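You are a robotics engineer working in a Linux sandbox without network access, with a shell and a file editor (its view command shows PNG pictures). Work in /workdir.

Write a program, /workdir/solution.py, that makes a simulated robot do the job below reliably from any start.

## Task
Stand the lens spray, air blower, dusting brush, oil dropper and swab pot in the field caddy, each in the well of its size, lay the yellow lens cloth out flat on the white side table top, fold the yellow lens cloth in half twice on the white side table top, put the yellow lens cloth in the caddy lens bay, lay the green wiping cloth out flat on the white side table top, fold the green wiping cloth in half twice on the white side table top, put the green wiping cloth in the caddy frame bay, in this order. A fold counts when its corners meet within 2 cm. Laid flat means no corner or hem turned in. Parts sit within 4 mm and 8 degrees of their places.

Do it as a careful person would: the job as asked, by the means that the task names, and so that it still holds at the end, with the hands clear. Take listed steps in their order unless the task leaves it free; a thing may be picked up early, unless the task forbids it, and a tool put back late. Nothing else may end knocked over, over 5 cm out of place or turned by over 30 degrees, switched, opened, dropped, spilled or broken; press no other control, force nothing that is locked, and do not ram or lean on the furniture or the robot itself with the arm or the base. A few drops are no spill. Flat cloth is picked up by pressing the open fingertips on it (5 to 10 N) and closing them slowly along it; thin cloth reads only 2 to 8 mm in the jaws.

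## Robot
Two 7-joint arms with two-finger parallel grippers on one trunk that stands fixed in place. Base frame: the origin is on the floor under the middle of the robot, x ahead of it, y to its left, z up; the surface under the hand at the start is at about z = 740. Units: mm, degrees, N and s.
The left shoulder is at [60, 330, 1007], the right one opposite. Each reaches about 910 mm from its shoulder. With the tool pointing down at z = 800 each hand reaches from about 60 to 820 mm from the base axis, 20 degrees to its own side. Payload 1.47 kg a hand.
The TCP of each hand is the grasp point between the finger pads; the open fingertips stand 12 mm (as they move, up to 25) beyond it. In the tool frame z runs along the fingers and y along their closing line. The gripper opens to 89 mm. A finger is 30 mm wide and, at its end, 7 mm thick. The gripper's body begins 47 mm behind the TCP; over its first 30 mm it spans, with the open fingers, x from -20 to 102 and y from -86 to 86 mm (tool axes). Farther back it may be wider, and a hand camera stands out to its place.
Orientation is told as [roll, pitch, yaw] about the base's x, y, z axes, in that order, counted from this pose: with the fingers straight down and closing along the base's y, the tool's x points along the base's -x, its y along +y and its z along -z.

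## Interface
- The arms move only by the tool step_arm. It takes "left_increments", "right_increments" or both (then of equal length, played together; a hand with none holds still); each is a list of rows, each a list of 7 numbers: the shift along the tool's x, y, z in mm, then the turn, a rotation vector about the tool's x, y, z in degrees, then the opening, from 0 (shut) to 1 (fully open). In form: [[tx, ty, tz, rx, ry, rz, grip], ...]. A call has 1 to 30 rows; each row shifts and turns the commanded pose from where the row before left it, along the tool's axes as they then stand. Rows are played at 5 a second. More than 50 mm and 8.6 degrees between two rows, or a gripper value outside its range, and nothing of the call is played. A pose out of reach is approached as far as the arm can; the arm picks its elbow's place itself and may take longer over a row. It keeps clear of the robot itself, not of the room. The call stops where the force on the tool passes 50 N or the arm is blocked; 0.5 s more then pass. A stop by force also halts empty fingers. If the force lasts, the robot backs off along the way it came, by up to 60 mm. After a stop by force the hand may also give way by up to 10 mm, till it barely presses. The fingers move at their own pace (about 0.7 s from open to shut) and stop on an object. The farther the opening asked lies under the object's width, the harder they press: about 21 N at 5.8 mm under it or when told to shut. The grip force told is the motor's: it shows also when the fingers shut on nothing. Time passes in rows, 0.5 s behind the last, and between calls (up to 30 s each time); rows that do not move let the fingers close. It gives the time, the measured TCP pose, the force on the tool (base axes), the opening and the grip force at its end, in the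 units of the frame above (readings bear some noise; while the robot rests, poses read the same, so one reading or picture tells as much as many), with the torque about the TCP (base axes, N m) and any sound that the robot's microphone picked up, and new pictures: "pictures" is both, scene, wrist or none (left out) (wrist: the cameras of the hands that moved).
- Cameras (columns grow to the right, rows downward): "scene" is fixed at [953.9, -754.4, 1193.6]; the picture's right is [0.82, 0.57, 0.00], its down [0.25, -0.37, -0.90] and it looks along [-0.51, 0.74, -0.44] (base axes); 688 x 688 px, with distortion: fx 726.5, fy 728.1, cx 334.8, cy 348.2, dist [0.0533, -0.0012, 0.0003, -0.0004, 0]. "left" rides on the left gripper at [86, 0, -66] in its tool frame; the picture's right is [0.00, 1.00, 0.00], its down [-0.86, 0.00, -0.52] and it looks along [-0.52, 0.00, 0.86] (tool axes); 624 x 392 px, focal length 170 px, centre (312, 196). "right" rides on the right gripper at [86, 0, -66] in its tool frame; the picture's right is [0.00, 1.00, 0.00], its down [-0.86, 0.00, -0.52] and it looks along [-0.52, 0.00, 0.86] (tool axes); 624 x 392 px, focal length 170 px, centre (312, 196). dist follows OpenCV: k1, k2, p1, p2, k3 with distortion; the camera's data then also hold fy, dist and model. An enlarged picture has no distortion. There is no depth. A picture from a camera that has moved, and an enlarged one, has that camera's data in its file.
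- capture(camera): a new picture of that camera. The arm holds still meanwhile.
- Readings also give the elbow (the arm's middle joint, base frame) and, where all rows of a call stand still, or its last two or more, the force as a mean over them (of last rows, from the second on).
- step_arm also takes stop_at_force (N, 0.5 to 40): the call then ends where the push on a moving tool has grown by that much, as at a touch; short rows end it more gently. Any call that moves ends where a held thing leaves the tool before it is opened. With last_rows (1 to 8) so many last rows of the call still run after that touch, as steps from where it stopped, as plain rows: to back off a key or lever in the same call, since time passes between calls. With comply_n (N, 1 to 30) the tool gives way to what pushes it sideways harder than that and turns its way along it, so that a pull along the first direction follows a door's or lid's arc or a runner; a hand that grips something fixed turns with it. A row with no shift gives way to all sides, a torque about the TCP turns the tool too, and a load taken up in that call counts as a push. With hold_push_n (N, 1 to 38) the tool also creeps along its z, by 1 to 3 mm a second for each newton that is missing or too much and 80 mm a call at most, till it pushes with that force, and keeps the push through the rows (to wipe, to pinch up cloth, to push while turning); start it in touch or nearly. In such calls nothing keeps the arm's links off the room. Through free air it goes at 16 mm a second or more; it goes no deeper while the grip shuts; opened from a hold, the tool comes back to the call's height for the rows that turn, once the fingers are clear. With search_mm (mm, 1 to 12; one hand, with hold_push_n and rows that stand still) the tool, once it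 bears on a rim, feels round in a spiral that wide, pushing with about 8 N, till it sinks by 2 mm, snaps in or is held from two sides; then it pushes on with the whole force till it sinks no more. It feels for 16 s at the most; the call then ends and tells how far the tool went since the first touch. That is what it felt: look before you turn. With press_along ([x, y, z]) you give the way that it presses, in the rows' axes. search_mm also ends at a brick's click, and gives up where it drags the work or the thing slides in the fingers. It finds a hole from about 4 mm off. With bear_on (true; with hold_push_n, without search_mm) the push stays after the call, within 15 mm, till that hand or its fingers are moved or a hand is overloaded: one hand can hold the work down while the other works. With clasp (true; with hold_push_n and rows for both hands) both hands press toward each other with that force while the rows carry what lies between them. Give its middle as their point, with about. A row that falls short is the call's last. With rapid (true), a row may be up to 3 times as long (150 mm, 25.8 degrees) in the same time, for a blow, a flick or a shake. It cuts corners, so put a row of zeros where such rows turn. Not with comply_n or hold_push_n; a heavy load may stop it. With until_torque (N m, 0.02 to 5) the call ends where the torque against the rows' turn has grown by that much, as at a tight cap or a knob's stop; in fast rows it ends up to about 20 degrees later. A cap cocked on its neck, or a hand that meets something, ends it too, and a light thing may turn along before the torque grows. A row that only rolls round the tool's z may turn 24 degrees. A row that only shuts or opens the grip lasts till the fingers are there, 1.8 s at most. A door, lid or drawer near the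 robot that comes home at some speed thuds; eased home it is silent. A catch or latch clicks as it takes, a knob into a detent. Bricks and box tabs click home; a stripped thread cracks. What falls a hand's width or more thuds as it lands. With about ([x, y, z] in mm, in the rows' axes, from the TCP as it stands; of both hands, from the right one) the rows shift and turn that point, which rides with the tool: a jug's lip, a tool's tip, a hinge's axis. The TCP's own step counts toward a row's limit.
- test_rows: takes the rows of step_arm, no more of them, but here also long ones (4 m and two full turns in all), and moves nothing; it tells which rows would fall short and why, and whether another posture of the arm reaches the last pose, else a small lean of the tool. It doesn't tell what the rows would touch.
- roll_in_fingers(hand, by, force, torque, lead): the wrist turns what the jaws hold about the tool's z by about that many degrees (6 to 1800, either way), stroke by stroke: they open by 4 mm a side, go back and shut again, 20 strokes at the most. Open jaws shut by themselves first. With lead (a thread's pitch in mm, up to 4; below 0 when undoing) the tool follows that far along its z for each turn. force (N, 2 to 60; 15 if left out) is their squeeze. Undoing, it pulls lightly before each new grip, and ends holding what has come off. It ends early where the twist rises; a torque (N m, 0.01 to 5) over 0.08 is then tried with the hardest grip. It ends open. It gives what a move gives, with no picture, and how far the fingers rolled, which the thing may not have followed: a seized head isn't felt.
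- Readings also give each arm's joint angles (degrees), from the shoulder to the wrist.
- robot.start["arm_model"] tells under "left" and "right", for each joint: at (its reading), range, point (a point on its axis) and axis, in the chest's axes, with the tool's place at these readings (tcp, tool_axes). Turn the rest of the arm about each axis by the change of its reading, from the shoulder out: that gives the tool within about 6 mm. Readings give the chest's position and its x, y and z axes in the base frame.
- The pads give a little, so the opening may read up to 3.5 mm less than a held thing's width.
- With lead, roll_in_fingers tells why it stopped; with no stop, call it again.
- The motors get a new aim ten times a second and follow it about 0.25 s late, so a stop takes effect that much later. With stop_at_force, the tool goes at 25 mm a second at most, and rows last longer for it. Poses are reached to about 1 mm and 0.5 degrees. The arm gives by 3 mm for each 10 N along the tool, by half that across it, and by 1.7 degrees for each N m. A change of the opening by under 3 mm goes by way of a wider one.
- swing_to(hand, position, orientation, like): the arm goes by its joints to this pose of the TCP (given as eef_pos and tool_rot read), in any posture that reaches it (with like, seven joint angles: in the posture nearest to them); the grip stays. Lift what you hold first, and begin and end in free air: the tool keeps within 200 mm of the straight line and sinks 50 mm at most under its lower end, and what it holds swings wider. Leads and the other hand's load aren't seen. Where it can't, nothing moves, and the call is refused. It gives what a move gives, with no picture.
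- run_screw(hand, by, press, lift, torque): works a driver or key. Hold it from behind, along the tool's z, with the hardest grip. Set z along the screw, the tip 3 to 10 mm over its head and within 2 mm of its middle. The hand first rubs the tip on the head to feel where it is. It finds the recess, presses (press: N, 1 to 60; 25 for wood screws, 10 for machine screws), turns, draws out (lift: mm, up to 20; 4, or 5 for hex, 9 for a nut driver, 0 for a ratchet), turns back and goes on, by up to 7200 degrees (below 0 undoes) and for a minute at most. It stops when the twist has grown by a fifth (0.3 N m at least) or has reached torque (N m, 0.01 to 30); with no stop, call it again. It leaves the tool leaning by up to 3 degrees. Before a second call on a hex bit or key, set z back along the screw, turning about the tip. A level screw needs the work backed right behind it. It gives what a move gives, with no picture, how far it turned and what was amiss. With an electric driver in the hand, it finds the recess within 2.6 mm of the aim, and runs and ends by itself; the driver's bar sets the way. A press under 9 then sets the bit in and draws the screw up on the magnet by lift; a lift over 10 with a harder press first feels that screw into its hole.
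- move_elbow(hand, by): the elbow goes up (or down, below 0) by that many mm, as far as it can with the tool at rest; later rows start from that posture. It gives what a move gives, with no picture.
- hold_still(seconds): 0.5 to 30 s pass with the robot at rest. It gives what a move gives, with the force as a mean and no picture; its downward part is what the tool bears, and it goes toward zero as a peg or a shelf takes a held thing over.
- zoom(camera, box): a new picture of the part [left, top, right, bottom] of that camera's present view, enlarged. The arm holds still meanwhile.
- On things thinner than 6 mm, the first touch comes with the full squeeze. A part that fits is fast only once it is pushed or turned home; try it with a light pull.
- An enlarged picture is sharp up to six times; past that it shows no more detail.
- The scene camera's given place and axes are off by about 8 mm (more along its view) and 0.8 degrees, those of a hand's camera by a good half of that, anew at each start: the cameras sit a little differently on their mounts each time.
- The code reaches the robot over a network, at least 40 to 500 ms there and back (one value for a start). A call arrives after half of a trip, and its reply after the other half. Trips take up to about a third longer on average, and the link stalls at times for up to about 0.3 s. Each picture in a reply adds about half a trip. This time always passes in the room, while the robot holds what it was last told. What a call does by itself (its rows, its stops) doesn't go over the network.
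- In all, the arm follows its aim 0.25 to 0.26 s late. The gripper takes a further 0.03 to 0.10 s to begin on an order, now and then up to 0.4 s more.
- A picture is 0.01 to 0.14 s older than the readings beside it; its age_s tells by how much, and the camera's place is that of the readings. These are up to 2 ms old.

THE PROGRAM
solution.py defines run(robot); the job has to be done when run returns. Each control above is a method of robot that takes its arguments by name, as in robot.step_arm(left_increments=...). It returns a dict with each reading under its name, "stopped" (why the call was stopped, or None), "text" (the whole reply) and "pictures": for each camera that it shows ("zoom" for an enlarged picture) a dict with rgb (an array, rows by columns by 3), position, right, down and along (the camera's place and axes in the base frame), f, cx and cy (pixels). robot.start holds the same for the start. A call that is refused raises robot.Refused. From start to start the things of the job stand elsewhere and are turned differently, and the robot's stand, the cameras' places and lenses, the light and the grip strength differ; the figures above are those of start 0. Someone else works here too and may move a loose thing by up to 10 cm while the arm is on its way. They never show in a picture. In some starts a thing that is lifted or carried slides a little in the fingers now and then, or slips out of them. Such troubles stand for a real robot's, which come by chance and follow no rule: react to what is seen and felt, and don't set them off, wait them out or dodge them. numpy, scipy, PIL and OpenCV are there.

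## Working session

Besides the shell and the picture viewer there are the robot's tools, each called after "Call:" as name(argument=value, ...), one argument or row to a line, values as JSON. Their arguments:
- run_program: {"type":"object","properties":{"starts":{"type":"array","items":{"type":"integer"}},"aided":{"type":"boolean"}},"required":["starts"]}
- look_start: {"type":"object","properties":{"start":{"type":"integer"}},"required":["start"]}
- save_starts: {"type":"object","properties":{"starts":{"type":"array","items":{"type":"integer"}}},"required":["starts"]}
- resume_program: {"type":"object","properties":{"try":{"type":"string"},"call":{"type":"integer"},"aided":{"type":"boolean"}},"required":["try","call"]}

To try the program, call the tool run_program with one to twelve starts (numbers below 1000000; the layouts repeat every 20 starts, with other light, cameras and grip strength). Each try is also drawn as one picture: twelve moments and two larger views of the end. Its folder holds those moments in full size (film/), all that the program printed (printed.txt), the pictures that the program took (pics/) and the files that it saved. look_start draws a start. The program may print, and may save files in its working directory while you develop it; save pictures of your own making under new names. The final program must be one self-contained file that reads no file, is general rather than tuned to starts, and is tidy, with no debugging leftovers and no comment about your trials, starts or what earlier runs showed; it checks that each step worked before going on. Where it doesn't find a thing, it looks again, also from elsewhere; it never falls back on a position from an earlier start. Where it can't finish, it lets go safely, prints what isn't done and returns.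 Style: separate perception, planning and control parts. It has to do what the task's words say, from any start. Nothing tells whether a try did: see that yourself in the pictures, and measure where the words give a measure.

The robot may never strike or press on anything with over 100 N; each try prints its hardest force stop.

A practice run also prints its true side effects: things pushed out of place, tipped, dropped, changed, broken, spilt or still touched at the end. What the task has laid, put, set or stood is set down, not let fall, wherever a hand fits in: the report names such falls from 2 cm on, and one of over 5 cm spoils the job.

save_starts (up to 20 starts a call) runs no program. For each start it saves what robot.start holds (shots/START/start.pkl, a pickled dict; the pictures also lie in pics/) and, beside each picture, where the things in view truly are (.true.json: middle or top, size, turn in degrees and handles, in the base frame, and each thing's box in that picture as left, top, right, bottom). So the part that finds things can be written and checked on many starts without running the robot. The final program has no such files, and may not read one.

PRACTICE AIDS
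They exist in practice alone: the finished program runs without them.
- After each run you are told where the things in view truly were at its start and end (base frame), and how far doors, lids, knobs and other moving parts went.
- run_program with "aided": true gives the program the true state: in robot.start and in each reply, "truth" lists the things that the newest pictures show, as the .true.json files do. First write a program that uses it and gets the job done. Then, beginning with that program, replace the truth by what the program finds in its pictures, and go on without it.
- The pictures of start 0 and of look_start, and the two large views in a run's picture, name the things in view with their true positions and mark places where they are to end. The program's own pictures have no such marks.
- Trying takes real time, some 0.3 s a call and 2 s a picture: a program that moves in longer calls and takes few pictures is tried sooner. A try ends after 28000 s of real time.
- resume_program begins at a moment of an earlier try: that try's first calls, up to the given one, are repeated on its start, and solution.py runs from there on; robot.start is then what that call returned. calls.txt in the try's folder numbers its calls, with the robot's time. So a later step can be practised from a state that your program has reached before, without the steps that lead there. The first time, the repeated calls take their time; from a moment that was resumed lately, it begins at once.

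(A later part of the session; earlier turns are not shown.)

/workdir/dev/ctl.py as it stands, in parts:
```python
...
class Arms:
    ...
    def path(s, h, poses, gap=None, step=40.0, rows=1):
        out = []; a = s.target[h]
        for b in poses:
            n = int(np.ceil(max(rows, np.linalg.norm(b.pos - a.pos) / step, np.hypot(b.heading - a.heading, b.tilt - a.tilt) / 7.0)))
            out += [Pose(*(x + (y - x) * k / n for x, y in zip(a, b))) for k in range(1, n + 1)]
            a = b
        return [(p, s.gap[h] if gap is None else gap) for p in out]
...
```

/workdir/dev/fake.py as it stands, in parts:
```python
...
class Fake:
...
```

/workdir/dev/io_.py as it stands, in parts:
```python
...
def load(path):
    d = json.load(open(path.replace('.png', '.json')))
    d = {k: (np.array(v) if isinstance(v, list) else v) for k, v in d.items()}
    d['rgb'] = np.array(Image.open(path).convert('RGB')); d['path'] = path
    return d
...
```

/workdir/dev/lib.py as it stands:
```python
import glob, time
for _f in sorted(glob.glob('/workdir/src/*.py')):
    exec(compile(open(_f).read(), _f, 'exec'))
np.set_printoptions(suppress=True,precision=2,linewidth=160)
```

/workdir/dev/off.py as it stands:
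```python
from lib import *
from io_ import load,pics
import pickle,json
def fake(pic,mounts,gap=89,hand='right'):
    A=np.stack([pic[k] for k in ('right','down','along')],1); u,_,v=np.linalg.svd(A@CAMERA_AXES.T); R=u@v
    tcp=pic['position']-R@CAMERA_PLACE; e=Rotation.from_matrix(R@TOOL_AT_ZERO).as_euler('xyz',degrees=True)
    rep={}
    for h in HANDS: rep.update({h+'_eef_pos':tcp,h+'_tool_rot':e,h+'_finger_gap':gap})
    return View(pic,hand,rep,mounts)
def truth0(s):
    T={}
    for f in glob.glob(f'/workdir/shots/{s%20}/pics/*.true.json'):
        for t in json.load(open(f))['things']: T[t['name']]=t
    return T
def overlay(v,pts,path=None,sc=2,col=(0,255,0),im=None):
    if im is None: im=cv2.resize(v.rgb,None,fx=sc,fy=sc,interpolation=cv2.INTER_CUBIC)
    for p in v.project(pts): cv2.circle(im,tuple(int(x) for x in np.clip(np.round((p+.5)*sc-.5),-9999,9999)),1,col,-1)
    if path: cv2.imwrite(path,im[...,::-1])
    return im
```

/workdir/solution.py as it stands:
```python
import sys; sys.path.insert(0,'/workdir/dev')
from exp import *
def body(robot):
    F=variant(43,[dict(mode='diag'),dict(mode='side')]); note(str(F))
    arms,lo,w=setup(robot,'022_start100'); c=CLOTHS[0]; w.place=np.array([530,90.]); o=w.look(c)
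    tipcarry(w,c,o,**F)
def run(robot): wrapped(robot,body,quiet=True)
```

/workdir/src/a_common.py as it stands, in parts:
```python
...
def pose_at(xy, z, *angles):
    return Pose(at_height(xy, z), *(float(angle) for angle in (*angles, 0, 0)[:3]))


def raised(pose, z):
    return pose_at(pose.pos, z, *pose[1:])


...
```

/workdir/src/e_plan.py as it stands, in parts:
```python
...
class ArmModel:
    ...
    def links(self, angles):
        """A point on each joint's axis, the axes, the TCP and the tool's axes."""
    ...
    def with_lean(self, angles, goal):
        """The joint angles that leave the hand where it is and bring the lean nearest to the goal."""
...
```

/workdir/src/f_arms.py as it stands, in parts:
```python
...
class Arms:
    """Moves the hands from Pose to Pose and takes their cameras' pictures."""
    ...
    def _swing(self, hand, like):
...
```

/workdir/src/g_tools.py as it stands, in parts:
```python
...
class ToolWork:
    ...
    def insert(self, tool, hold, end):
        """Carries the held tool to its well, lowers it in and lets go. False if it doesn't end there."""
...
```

```bash
cd /workdir; grep -l "out of reach" runs/0[234]*/printed.txt | while read f; do echo $f $(grep -c "out of reach" $f); done; cat /tmp/t9.py | head -50; cat dev/seq.py dev/pr.sh; grep -h -B6 -A2 "out of reach" runs/022*/printed.txt | cut -c1-220 | head -50
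```

```text
runs/021_start15/printed.txt 47
runs/021_start18/printed.txt 26
runs/021_start19/printed.txt 3
runs/021_start3/printed.txt 16
runs/022_start100/printed.txt 2
runs/022_start102/printed.txt 3
runs/022_start104/printed.txt 2
runs/022_start106/printed.txt 1
runs/022_start108/printed.txt 3
runs/022_start110/printed.txt 2
runs/022_start112/printed.txt 4
runs/022_start115/printed.txt 1
runs/022_start118/printed.txt 1
runs/030_start100/printed.txt 1
runs/038_start100/printed.txt 7
runs/039_start100/printed.txt 5
runs/040_start100/printed.txt 7
import sys; sys.path.insert(0,'/workdir/dev')
from ortho import *
im=[]; rows=[]
for r in (100,101,102,104,105,106,108,110,114):
    for e in seen_list(f'022_start{r}'):
        if e['T']['lies_open']>=.9:
            o,_=find_outline(e['view'],e['cloth'],e['table'],742); C=o.corners(); g=o.corner_gaps(); T=np.array(e['T']['own_corners']); d=length(at_height(C,741)[:,None]-T).min(1)
            img=ortho(e,150,1.,True) if 0 else ortho(dict(e,pinch=None),150,1.)
            for c,a,b in zip(C,g,d):
                p=(int(o.middle[1]+150-c[1]),int(o.middle[0]+150-c[0])); cv2.circle(img,p,2,(255,0,0),-1); cv2.putText(img,'%d/%d'%(a,b),(int(150+(p[0]-150)*.55)-18,int(150+(p[1]-150)*.7)),0,.45,(255,255,255),1); rows.append((a,b))
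            im.append((max(g),img))
im.sort(key=lambda a:a[0]); print(len(im)); tile([i for _,i in im[:20]],5); tile([i for _,i in im[20:40]],5,'/workdir/viz/s1.png')
import sys,glob,re
for d in sorted(glob.glob(f'/workdir/runs/{sys.argv[1]}*')):
    out=''; 
    for l in open(d+'/printed.txt'):
        if 'SEEN' in l:
            m=re.search(r'SEEN (\w).*open ([\d.]+)',l); out+=' %s%d'%(m[1],float(m[2])*100) if m else ' ?'
        elif '  pair' in l: out+=' P'
        elif '  single' in l: out+=' S'
        elif 'not pinched' in l: out+='x'
        elif 'left the tool' in l: out+='!'
        elif 'leant' in l and not out.endswith('#'): out+='#'
        elif ' span ' in l: m=l.split('span')[1].split(); out+='(%.0f,%.0f)'%(float(m[1]),float(m[2]))
        elif 'STEP' in l: m=l.split('STEP')[1].split(); out+=' %s%s'%(m[0][0].upper(),'+' if m[2]=='True' else '-')
        elif 'TROUBLE' in l: out+=' |\n     '
    print(d[-3:],out.rstrip())
#!/bin/bash
# pr.sh RUN from-pattern lines
grep -v '^ *$' /workdir/runs/$1/printed.txt | sed -n "/${2:-.}/,\$p" | grep -v -E "${4:-^zzz}" | cut -c1-${5:-210} | head -${3:-40}
[217 t456 r752]   lean left 49.68 59.00 57.79
[219 t460 r754]   lean left 27.36 47.74 46.99
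  [221] STOP: stopped in row 5 (left hand): the arm was blocked (forearm on something outside); the commanded pose is now the measured one
  [221] > the left forearm leant on something, up to 45 N
[221 t463 r757]   lean left -14.53 49.84 48.70
  [222] > the left forearm leant on something, up to 14 N
  [223] > right hand out of reach, approached as far as the arm can: row 3 (row 3: the arm would meet the other arm; short by 21.0 mm and 3.0 degrees)
[223 t469 r761]   not pinched ([-26.0,-3.5,89.6] [-0.2,-79.0,100.3])
[223 t469 r761]   lean left 19.48 59.00 57.75
  [224] STOP: stopped (left hand): the arm was blocked (forearm on something outside); the commanded pose is now the measured one
  [224] > left hand out of reach, approached as far as the arm can: row 1
  [224] > the left forearm leant on something, up to 37 N
  [224] > stopped (left hand): the arm was blocked (forearm on something outside); the commanded pose is now the measured one
--
[133 t301 r433]   span 167.70 178.60 -0.34 [1.0,0.0]
[134 t304 r442]   release ((1.60 [700.8,168.0,771.1]) (1.20 [699.2,-13.0,769.5]))
[138 t312 r450] SEEN yellow 59904 [253.4,255.9] [48.5,7.4,16.4,4.9] open 0.93 top 755.0 [[479,220,741],[717,199,742],[712,-47,744],[524,7,743]]
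[138 t312 r450]   pair [714.6,197.7] [480.6,217.7] 5.33
[138 t312 r450]   lean left 23.32 41.14 41.00
  [140] STOP: stopped in row 14 (left hand): the arm was blocked (arm near the other arm); the commanded pose is now the measured one
  [140] > right hand out of reach, approached as far as the arm can: row 13 (row 13: the arm would meet the other arm; short by 12.0 mm and 2.0 degrees)
[141 t321 r457]   not pinched ([0.5,-5.4,5.3] [3.5,-0.8,4.1])
[141 t321 r457]   lean left 8.88 46.07 45.79
  [142] > right hand out of reach, approached as far as the arm can: row 2 (row 2: the arm would meet the other arm; short by 34.0 mm and 0.0 degrees)
[142 t323 r460]   lean left 8.12 45.69 44.79
[143 t325 r461]   lean left 16.14 49.13 48.45
--
[228 t524 r887] SEEN green 61351 [253.5,256.4] [12.6,9.8,19.3,9.9] open 0.93 top 768.0 [[710,207,741],[482,147,750],[525,-85,741],[735,-21,753]]
[228 t524 r887]   pair [707.5,206.0] [478.5,159.0] 3.82
[232 t536 r906]   pinched ((0.00 [675.3,191.0,766.8]) (3.20 [508.8,151.1,768.1]))
[232 t536 r906]   release ((0.00 [675.3,191.0,766.8]) (3.20 [508.8,151.1,768.1]))
[234 t540 r917]   not pinched ([-11.8,-1.7,39.7] [11.7,1.7,40.3])
[234 t540 r917]   lean left 25.04 47.38 46.24
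  [235] > left hand out of reach, approached as far as the arm can: row 1
[236 t544 r919]   lean left 19.07 45.42 44.70
[239 t548 r922] SEEN green 60462 [248.6,255.2] [22.9,7.2,16.9,7.4] open 0.92 top 767.0 [[712,207,742],[494,144,744],[524,-85,741],[737,-24,751]]
--
[110 t228 r339]   lean left 23.45 41.66 40.42
  [115] STOP: stopped in row 7 (left hand): the arm was blocked (hand on the other arm); the commanded pose is now the measured one
  [115] > the left wrist leant on something, up to 61 N
[115 t238 r352]   pinched ((1.60 [593.5,326.6,767.1]) (0.00 [488.7,207.2,766.8]))
[115 t238 r352]   release ((1.60 [593.5,326.6,767.1]) (0.00 [488.7,207.2,766.8]))
[117 t240 r359]   not pinched ([-2.7,8.7,45.4] [2.0,11.8,44.6])
  [118] > right hand out of reach, approached as far as the arm can: row 3 (row 3: the arm would meet the other arm; short by 19.0 mm and 0.0 degrees)
[118 t242 r360]   untwist [39.4,53.8,27.2,48.9,-22.1,81.5,104.6]
[119 t242 r361]   lean left 44.92 32.00 32.49
  [120] > left hand out of reach, approached as far as the arm can: row 1
[123 t247 r365] SEEN yellow 28197 [155.6,339.6] [108.1,15.2,15.1,97.8] open 0.46 top 765.0 [[605,356,741],[503,175,741],[585,15,745],[459,204,741]]
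[123 t247 r365]   pair [604.9,351.9] [462.9,203.9] 3.59
--
```

```bash
cd /workdir; grep -h -B2 -A1 "out of reach" runs/040*/printed.txt runs/030*/printed.txt | cut -c1-200 | head -24; grep -v '^ *$' runs/044*/printed.txt | cut -c1-200; grep -v '^ *$' runs/041*/printed.txt | cut -c1-200; cat runs/041*/solution.py | tail -12
```

```text
  [10] > taken
[10 t266 r59] hang sp 42/42 open 0.11 top 933.0 [[336,76,763],[353,46,773],[367,48,767],[328,61,769]]
  [11] > right hand out of reach, approached as far as the arm can: row 12 (row 12: the arm is stretched; short by 6.0 mm and 0.0 degrees)
[11 t269 r69]   release ((2.80 [577.9,76.3,785.5]))
  [14] > right hand out of reach, approached as far as the arm can: row 1 (row 1: the arm is stretched; short by 23.0 mm and 0.0 degrees)
[14 t273 r77]   untwist [32.8,78.9,-50.0,25.9,-93.0,-77.5,97.0]
--
[19 t283 r84] SEEN yellow 16690 [130.3,133.9] [9.5,2.1,3.0,3.7] open 0.27 top 757.0 [[450,65,741],[461,45,744],[458,43,741],[451,55,743]]
[19 t283 r84] RESULT 23/23
  [20] > right hand out of reach, approached as far as the arm can: row 8 (row 8: the arm would meet the other arm; short by 27.0 mm and 1.0 degrees)
  [21] > right hand out of reach, approached as far as the arm can: row 1 (row 1: the arm would meet the other arm; short by 36.0 mm and 1.0 degrees)
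  [22] > right hand out of reach, approached as far as the arm can: row 1 (row 1: the arm would meet the other arm; short by 47.0 mm and 4.0 degrees)
  [23] > right hand out of reach, approached as far as the arm can: row 1 (row 1: the arm would meet the other arm; short by 30.0 mm and 1.0 degrees)
  [24] > right hand out of reach, approached as far as the arm can: row 1 (row 1: the arm would meet the other arm; short by 19.0 mm and 0.0 degrees)
[25 t288 r89] SEEN yellow 16658 [130.3,133.7] [9.5,0.0,2.2,3.5] open 0.27 top 757.0 [[450,65,741],[461,45,744],[458,43,741],[451,55,743]]
--
[0 t240 r0] {'iron': 1}
[2 t242 r2] SEEN yellow 31180 [126.6,256.0] [4.4,4.1,1.5,1.4] open 0.49 top 753.0 [[434,194,741],[448,-48,741],[439,-55,742],[431,194,741]]
  [22] > right hand out of reach, approached as far as the arm can: row 4 (row 4: the arm is stretched; short by 22.0 mm and 0.0 degrees)
[22 t274 r54]   untwist [44.6,67.2,9.5,21.6,-8.8,91.3,-44.6]
[0 t307 r0] {'mode': 'side'}
[2 t309 r2] SEEN yellow 16000 [129.6,131.1] [6.3,2.4,4.0,7.5] open 0.26 top 758.0 [[450,98,746],[447,91,742],[448,88,741],[449,86,743]]
[7 t324 r21]   pinched ((3.50 [455.0,92.9,764.8]))
  [8] > taken
[8 t324 r23] pinched sp 4/12 open 0.22 top 768.0 [[454,94,748],[453,93,747],[454,92,744],[450,92,755]]
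  [10] > taken
[10 t328 r41] hang sp 4/12 open 0.14 top 967.0 [[514,-103,950],[514,-104,950],[516,-103,946],[513,-106,957]]
[12 t332 r59]   release ((3.50 [399.0,-227.6,773.8]))
[15 t337 r68]   untwist [-11.1,-37.4,36.6,149.7,22.1,54.0,9.4]
[17 t339 r70] SEEN yellow 15723 [135.0,135.0] [0.0,7.3,0.0,13.1] open 0.24 top 772.0 [[397,-231,757],[403,-230,755],[404,-229,750],[397,-235,763]]
[17 t339 r70] BAY 9/16
[17 t339 r70] END
[0 t240 r0] ({'tilt': 55}, {'side': -1})
[2 t242 r2] SEEN yellow 31096 [127.1,255.2] [4.4,3.3,1.8,1.8] open 0.49 top 753.0 [[434,194,741],[448,-48,741],[439,-55,742],[431,194,741]]
[7 t259 r26]   pinched ((3.20 [546.1,78.3,766.3]))
  [10] > taken
[10 t268 r64] hang sp 25/25 open 0.1 top 940.0 [[328,113,771],[338,107,770],[348,101,764],[324,107,770]]
[11 t271 r78]   release ((3.20 [580.1,74.6,771.3]))
[14 t278 r89]   untwist [95.9,50.0,-129.3,133.8,-131.7,-75.0,128.0]
[16 t284 r93] SEEN yellow 16559 [131.5,131.5] [11.3,4.9,1.9,5.4] open 0.27 top 760.0 [[449,100,741],[450,93,741],[450,89,741],[447,84,741]]
[16 t284 r93] RESULT 16/16
[16 t284 r93]   lean left 28.75 41.14 39.77
[24 t307 r123] SEEN yellow 16066 [129.7,131.0] [5.8,2.7,3.8,8.2] open 0.26 top 758.0 [[450,98,746],[447,91,742],[448,88,741],[449,86,743]]
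[24 t307 r123] JOG 12/12
[29 t319 r142]   pinched ((7.70 [557.6,68.9,767.0]))
  [30] > taken
[30 t319 r143] pinched sp 15/15 open 0.24 top 763.0 [[445,102,745],[443,96,741],[443,92,741],[447,87,744]]
  [33] > taken
[33 t328 r175] hang sp 25/25 open 0.08 top 912.0 [[526,-127,781],[517,-111,785],[511,-107,786],[526,-123,797]]
[35 t331 r192]   release ((2.80 [404.0,-175.3,778.5]))
[39 t338 r208] SEEN yellow 17023 [134.9,141.7] [0.0,5.7,2.0,8.4] open 0.25 top 772.0 [[520,-122,746],[515,-114,745],[500,-106,745],[505,-118,748]]
[39 t338 r208] BAY 26/26
[39 t338 r208] END
import sys; sys.path.insert(0,'/workdir/dev')
from exp import *
def body(robot):
    V,F=variant(41,[(dict(tilt=55),dict(side=-1)),(dict(tilt=60),dict(side=1))]); note(str((V,F)))
    arms,lo,w=setup(robot,'022_start100'); c=CLOTHS[0]; w.place=np.array([500,72.]); o=w.look(c)
    o=quarter2(w,c,o,**V); o=jog(w,c,o); flank(w,c,o,**F)
def run(robot): wrapped(robot,body,quiet=True)
```

```bash
cd /workdir; cat dev/jl.py; python3 dev/jl.py 041_start100 6 15 | cut -c1-220; python3 dev/jl.py 042_start100 6 15 | cut -c1-220; python3 -c "
import pickle; s=pickle.load(open('shots/0/start.pkl','rb')); print(s['arm_model']['right']['range'],s['arm_model']['left']['range'])"; python3 - <<'E'
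import pickle
for r in ('041','042'):
    L=pickle.load(open(f'/workdir/runs/{r}_start100/log.pkl','rb'))['log']
    for e in L[6:15]: print(e['n'],e['name'],e['rep'].get('right_eef_pos'),e['rep'].get('right_elbow'),e['rep'].get('right_joint angles'))
E
```

```text
import sys,glob,pickle; sys.path.insert(0,'/workdir/dev')
from off import *
d=glob.glob(f'/workdir/runs/{sys.argv[1]}*')[0]; a,b=int(sys.argv[2]),int(sys.argv[3])
L=pickle.load(open(d+'/log.pkl','rb'))['log']; st=pickle.load(open('/workdir/shots/0/start.pkl','rb')); M={h:ArmModel(st,h) for h in HANDS}
I=lambda v:' '.join('%d'%x for x in np.round(v))
for e in L:
    r=e['rep']
    if a<=e['n']<=b and 'left_eef_pos' in r:
        print(e['n'],e['name'][:4],'L',I(r['left_eef_pos']),'| q',I(r['left_joint angles']),'| el',I(r['left_elbow']),'lean %d'%M['left'].lean(r['left_joint angles']),'R',I(r['right_eef_pos']),'lean %d'%M['right'].lean(r['right_joint angles']),e['args'].get('by',''))
6 step L 313 360 1100 | q -28 -54 11 138 12 86 -21 | el -116 223 1222 lean 21 R 544 76 763 lean 16 
7 step L 312 360 1100 | q -28 -54 11 138 12 86 -21 | el -116 223 1222 lean 21 R 546 78 766 lean 16 
8 step L 313 360 1100 | q -28 -54 11 138 12 86 -21 | el -116 226 1220 lean 21 R 344 74 930 lean -22 
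9 step L 313 360 1100 | q -28 -54 11 138 12 86 -21 | el -116 226 1220 lean 21 R 334 75 931 lean -23 
11 step L 313 360 1100 | q -28 -54 11 138 12 86 -21 | el -116 226 1220 lean 21 R 580 75 771 lean -40 
12 step L 313 360 1100 | q -28 -54 11 138 12 86 -21 | el -116 226 1220 lean 21 R 579 75 770 lean -40 
13 step L 313 360 1100 | q -28 -54 11 138 12 86 -21 | el -119 225 1222 lean 21 R 580 75 820 lean -39 
14 step L 445 76 1030 | q -37 -26 63 119 21 65 17 | el 2 227 1280 lean 28 R 357 -300 1000 lean -51 
15 swin L 445 76 1030 | q -38 -26 63 119 21 65 17 | el 2 227 1280 lean 28 R 357 -301 1000 lean -1 
6 step L 313 360 1099 | q -28 -54 10 138 12 86 -21 | el -117 228 1221 lean 21 R 545 75 763 lean 16 
7 step L 313 360 1100 | q -28 -54 10 138 12 86 -21 | el -117 228 1221 lean 21 R 546 78 766 lean 16 
8 step L 313 360 1100 | q -28 -54 10 138 12 86 -21 | el -117 228 1221 lean 21 R 343 74 930 lean -20 
9 step L 313 360 1099 | q -28 -54 10 138 12 86 -21 | el -117 228 1221 lean 21 R 333 76 931 lean -21 
11 step L 313 360 1100 | q -28 -54 10 138 12 86 -21 | el -117 228 1221 lean 21 R 580 75 773 lean -34 
12 step L 313 360 1099 | q -28 -54 10 138 12 86 -21 | el -117 228 1221 lean 21 R 581 75 771 lean -34 
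13 step L 313 360 1099 | q -28 -54 10 138 12 86 -21 | el -117 228 1221 lean 21 R 580 76 821 lean -33 
14 step L 444 76 1031 | q -37 -26 62 119 20 65 18 | el 5 230 1282 lean 27 R 357 -300 1001 lean -42 
15 swin L 444 76 1030 | q -37 -26 62 119 20 65 18 | el 4 231 1283 lean 27 R 356 -300 1001 lean -1 
[[-175.0, 175.0], [-116.0, 118.0], [-175.0, 175.0], [-3.0, 181.0], [-175.0, 175.0], [-95.0, 178.0], [-175.0, 175.0]] [[-175.0, 175.0], [-116.0, 118.0], [-175.0, 175.0], [-3.0, 181.0], [-175.0, 175.0], [-95.0, 178.0], [-175.0, 175.0]]
6 step_arm [544.4, 75.9, 762.8] [282.6, -213.1, 1165.6] [22.9, 48.3, 22.6, 84.4, -21.4, 51.6, 49.5]
7 step_arm [546.1, 78.3, 766.3] [282.6, -212.4, 1163.8] [23.0, 48.2, 22.6, 83.9, -21.2, 51.8, 49.3]
8 step_arm [343.5, 74.4, 929.7] [113.1, -182.8, 1261.0] [87.4, 25.4, -62.8, 138.0, -73.0, -63.5, 41.7]
9 step_arm [333.8, 74.6, 931.0] [120.9, -177.7, 1255.6] [84.4, 27.1, -61.1, 134.2, -78.6, -67.2, 43.0]
10 capture None None None
11 step_arm [580.1, 74.6, 771.3] [325.0, -197.4, 1012.0] [33.8, 81.4, -39.9, 51.5, -74.9, -74.7, 64.0]
12 step_arm [579.4, 74.9, 770.5] [323.0, -192.5, 1010.4] [34.0, 81.2, -39.9, 52.1, -74.8, -74.6, 63.7]
13 step_arm [580.2, 75.2, 820.5] [319.3, -190.3, 1045.4] [35.6, 75.0, -41.2, 55.6, -77.3, -76.5, 66.6]
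14 step_arm [356.8, -300.5, 1000.0] [80.3, -126.2, 1219.7] [95.9, 50.0, -129.3, 133.8, -131.7, -75.0, 128.0]
6 step_arm [544.6, 75.3, 762.9] [281.5, -214.5, 1168.1] [22.9, 48.2, 22.5, 84.5, -21.2, 51.6, 49.8]
7 step_arm [545.8, 77.6, 766.2] [283.2, -212.1, 1165.2] [23.0, 48.2, 22.5, 84.0, -21.2, 51.9, 49.4]
8 step_arm [343.2, 74.4, 929.9] [127.6, -184.7, 1259.6] [80.8, 25.4, -55.5, 140.5, -67.4, -67.1, 34.9]
9 step_arm [333.4, 75.5, 931.3] [130.1, -184.0, 1255.3] [78.4, 27.0, -54.4, 136.8, -73.3, -70.1, 35.9]
10 capture None None None
11 step_arm [580.1, 74.7, 773.2] [330.3, -203.4, 1009.2] [31.0, 81.4, -33.7, 52.7, -74.5, -74.7, 59.0]
12 step_arm [580.7, 74.6, 771.0] [328.8, -201.2, 1007.5] [30.8, 81.8, -33.6, 52.2, -74.6, -74.6, 59.1]
13 step_arm [579.9, 75.7, 821.0] [323.1, -197.9, 1043.9] [32.8, 74.6, -34.8, 57.8, -76.6, -76.2, 61.2]
14 step_arm [356.6, -299.9, 1000.9] [60.1, -155.1, 1243.7] [103.7, 42.7, -130.5, 132.2, -138.1, -69.4, 136.1]
```

```bash
cd /workdir; cat > /tmp/q1.py <<'E'
import sys; sys.path.insert(0,'/workdir/dev')
from fake import *
lib.note=lambda *a:None
def trial(fx,ly,endx,lean,zt=0,mid=None,verbose=False,h0=0):
    R=Fake(0); arms=Arms(R); arms.go('right',pose_at((360,-300),1000,0,15)); arms._swing('right',np.array([0,0,0,120,0,70,0.]))
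    arms.go('right',pose_at((fx,ly),900,h0))
    if lean is not None: R.q['right']=R.M['right'].with_lean(R.q['right'],lean)
    arms.go('right',pose_at((fx,ly),766,h0)); R.warn=[]; R.j6=99
    route=[pose_at((fx-d,ly),768+h,h0,t) for d,h,t in ((0,15,12),(8,45,32),(30,85,55),(55,125,70),(65,172,70))]
    if mid: route.append(pose_at(((fx-65+endx-245)/2,ly),940+zt,45,mid))
    run=[pose_at((endx-b,ly),z,90,57) for b,z in ((245,935),(220,905),(135,865),(30,788),(0,774))]
    out=[]
    arms.go('right',*route,run[0],eased=True); out.append(np.round(R.q['right']))
    arms.go('right',*run[1:],eased=True,step=35); out.append(np.round(R.q['right'])); el=R.M['right'].links(R.q['right'])[0][3]
    arms.go('right',raised(run[-1],824),raised(run[-1],935),pose_at((360,-300),1000,0,15)); out.append(np.round(R.q['right']))
    print(fx,ly,endx,lean,mid,'j6min %.0f'%R.j6,'warn',len(R.warn),*[o.astype(int).tolist() for o in out],'el',el.round().tolist())
trial(545,76,580,16)
for fx,ly,ex in ((545,76,580),(595,76,600),(500,176,545),(500,76,545)):
    for lean,mid in ((30,None),(50,None),(70,None),(50,50)): trial(fx,ly,ex,lean,mid=mid)
E
python3 /tmp/q1.py
```

```text
545 76 580 16 None j6min 14 warn 44 [65, -7, -18, 143, -264, 34, 234] [44, 48, -24, 97, -261, 62, 227] [4, -49, 2, 155, -360, 59, 366] el [254.0, -169.0, 1166.0]
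545 76 580 30 None j6min 17 warn 44 [37, -7, 9, 144, -263, 37, 234] [26, 46, 0, 97, -273, 49, 227] [-9, -50, 13, 155, -349, 60, 356] el [280.0, -221.0, 1175.0]
545 76 580 50 None j6min 17 warn 44 [6, -9, 39, 144, -261, 41, 235] [8, 48, 24, 97, -287, 36, 229] [-24, -54, 24, 154, -336, 63, 345] el [306.0, -276.0, 1166.0]
545 76 580 70 None j6min -60 warn 0 [-37, 44, 80, 125, -157, -14, 95] [1, 84, 49, 46, -169, -47, 87] [-56, -29, 43, 129, -153, -60, 154] el [354.0, -284.0, 1002.0]
545 76 580 50 50 j6min -60 warn 43 [-37, 49, 93, 125, -206, -14, 149] [-5, 97, 90, 49, -225, -50, 114] [-116, 26, 141, 129, -206, -60, 217] el [354.0, -300.0, 970.0]
595 76 600 30 None j6min 17 warn 45 [34, -4, 9, 141, -265, 38, 234] [25, 48, 0, 92, -276, 50, 229] [-7, -50, 12, 155, -350, 60, 357] el [290.0, -223.0, 1163.0]
595 76 600 50 None j6min 16 warn 44 [-10, -7, 52, 141, -263, 42, 235] [2, 53, 31, 93, -298, 33, 235] [-28, -55, 27, 154, -333, 65, 343] el [320.0, -294.0, 1148.0]
595 76 600 70 None j6min -62 warn 13 [-34, 46, 79, 120, -167, -16, 104] [12, 95, 56, 17, -179, -60, 93] [-59, -30, 44, 129, -152, -61, 152] el [334.0, -226.0, 955.0]
595 76 600 50 50 j6min -70 warn 38 [-35, 48, 84, 120, -184, -16, 123] [11, 98, 88, 17, -214, -62, 100] [-125, 23, 146, 129, -201, -58, 211] el [334.0, -221.0, 964.0]
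500 176 545 30 None j6min 12 warn 42 [30, 5, 32, 131, -252, 23, 232] [25, 50, 16, 91, -276, 33, 231] [-11, -51, 15, 155, -347, 60, 355] el [286.0, -206.0, 1156.0]
500 176 545 50 None j6min -62 warn 41 [-13, 38, 81, 117, -210, -7, 166] [10, 98, 94, 42, -233, -47, 122] [-108, 29, 136, 130, -211, -62, 223] el [338.0, -230.0, 971.0]
500 176 545 70 None j6min -56 warn 0 [-14, 42, 72, 117, -152, -7, 100] [16, 85, 43, 38, -163, -43, 92] [-26, -20, 24, 128, -170, -56, 174] el [334.0, -215.0, 992.0]
500 176 545 50 50 j6min -58 warn 16 [-13, 41, 74, 115, -168, -8, 119] [13, 89, 59, 37, -185, -43, 101] [-46, -25, 38, 128, -160, -58, 162] el [335.0, -218.0, 987.0]
500 76 545 30 None j6min 16 warn 44 [46, -11, 5, 148, -258, 33, 233] [32, 41, -6, 104, -267, 51, 223] [-9, -50, 13, 155, -349, 60, 356] el [259.0, -209.0, 1193.0]
500 76 545 50 None j6min 17 warn 45 [22, -13, 28, 148, -257, 38, 235] [16, 42, 15, 104, -276, 40, 223] [-20, -53, 21, 154, -339, 62, 348] el [282.0, -254.0, 1190.0]
500 76 545 70 None j6min -63 warn 0 [-41, 44, 84, 132, -151, -10, 90] [-6, 77, 49, 67, -164, -37, 82] [-66, -34, 47, 130, -147, -63, 146] el [356.0, -322.0, 1038.0]
500 76 545 50 50 j6min -1 warn 44 [35, -11, 16, 148, -258, 35, 234] [25, 41, 4, 104, -271, 46, 223] [-14, -51, 17, 155, -345, 61, 353] el [270.0, -230.0, 1193.0]
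```

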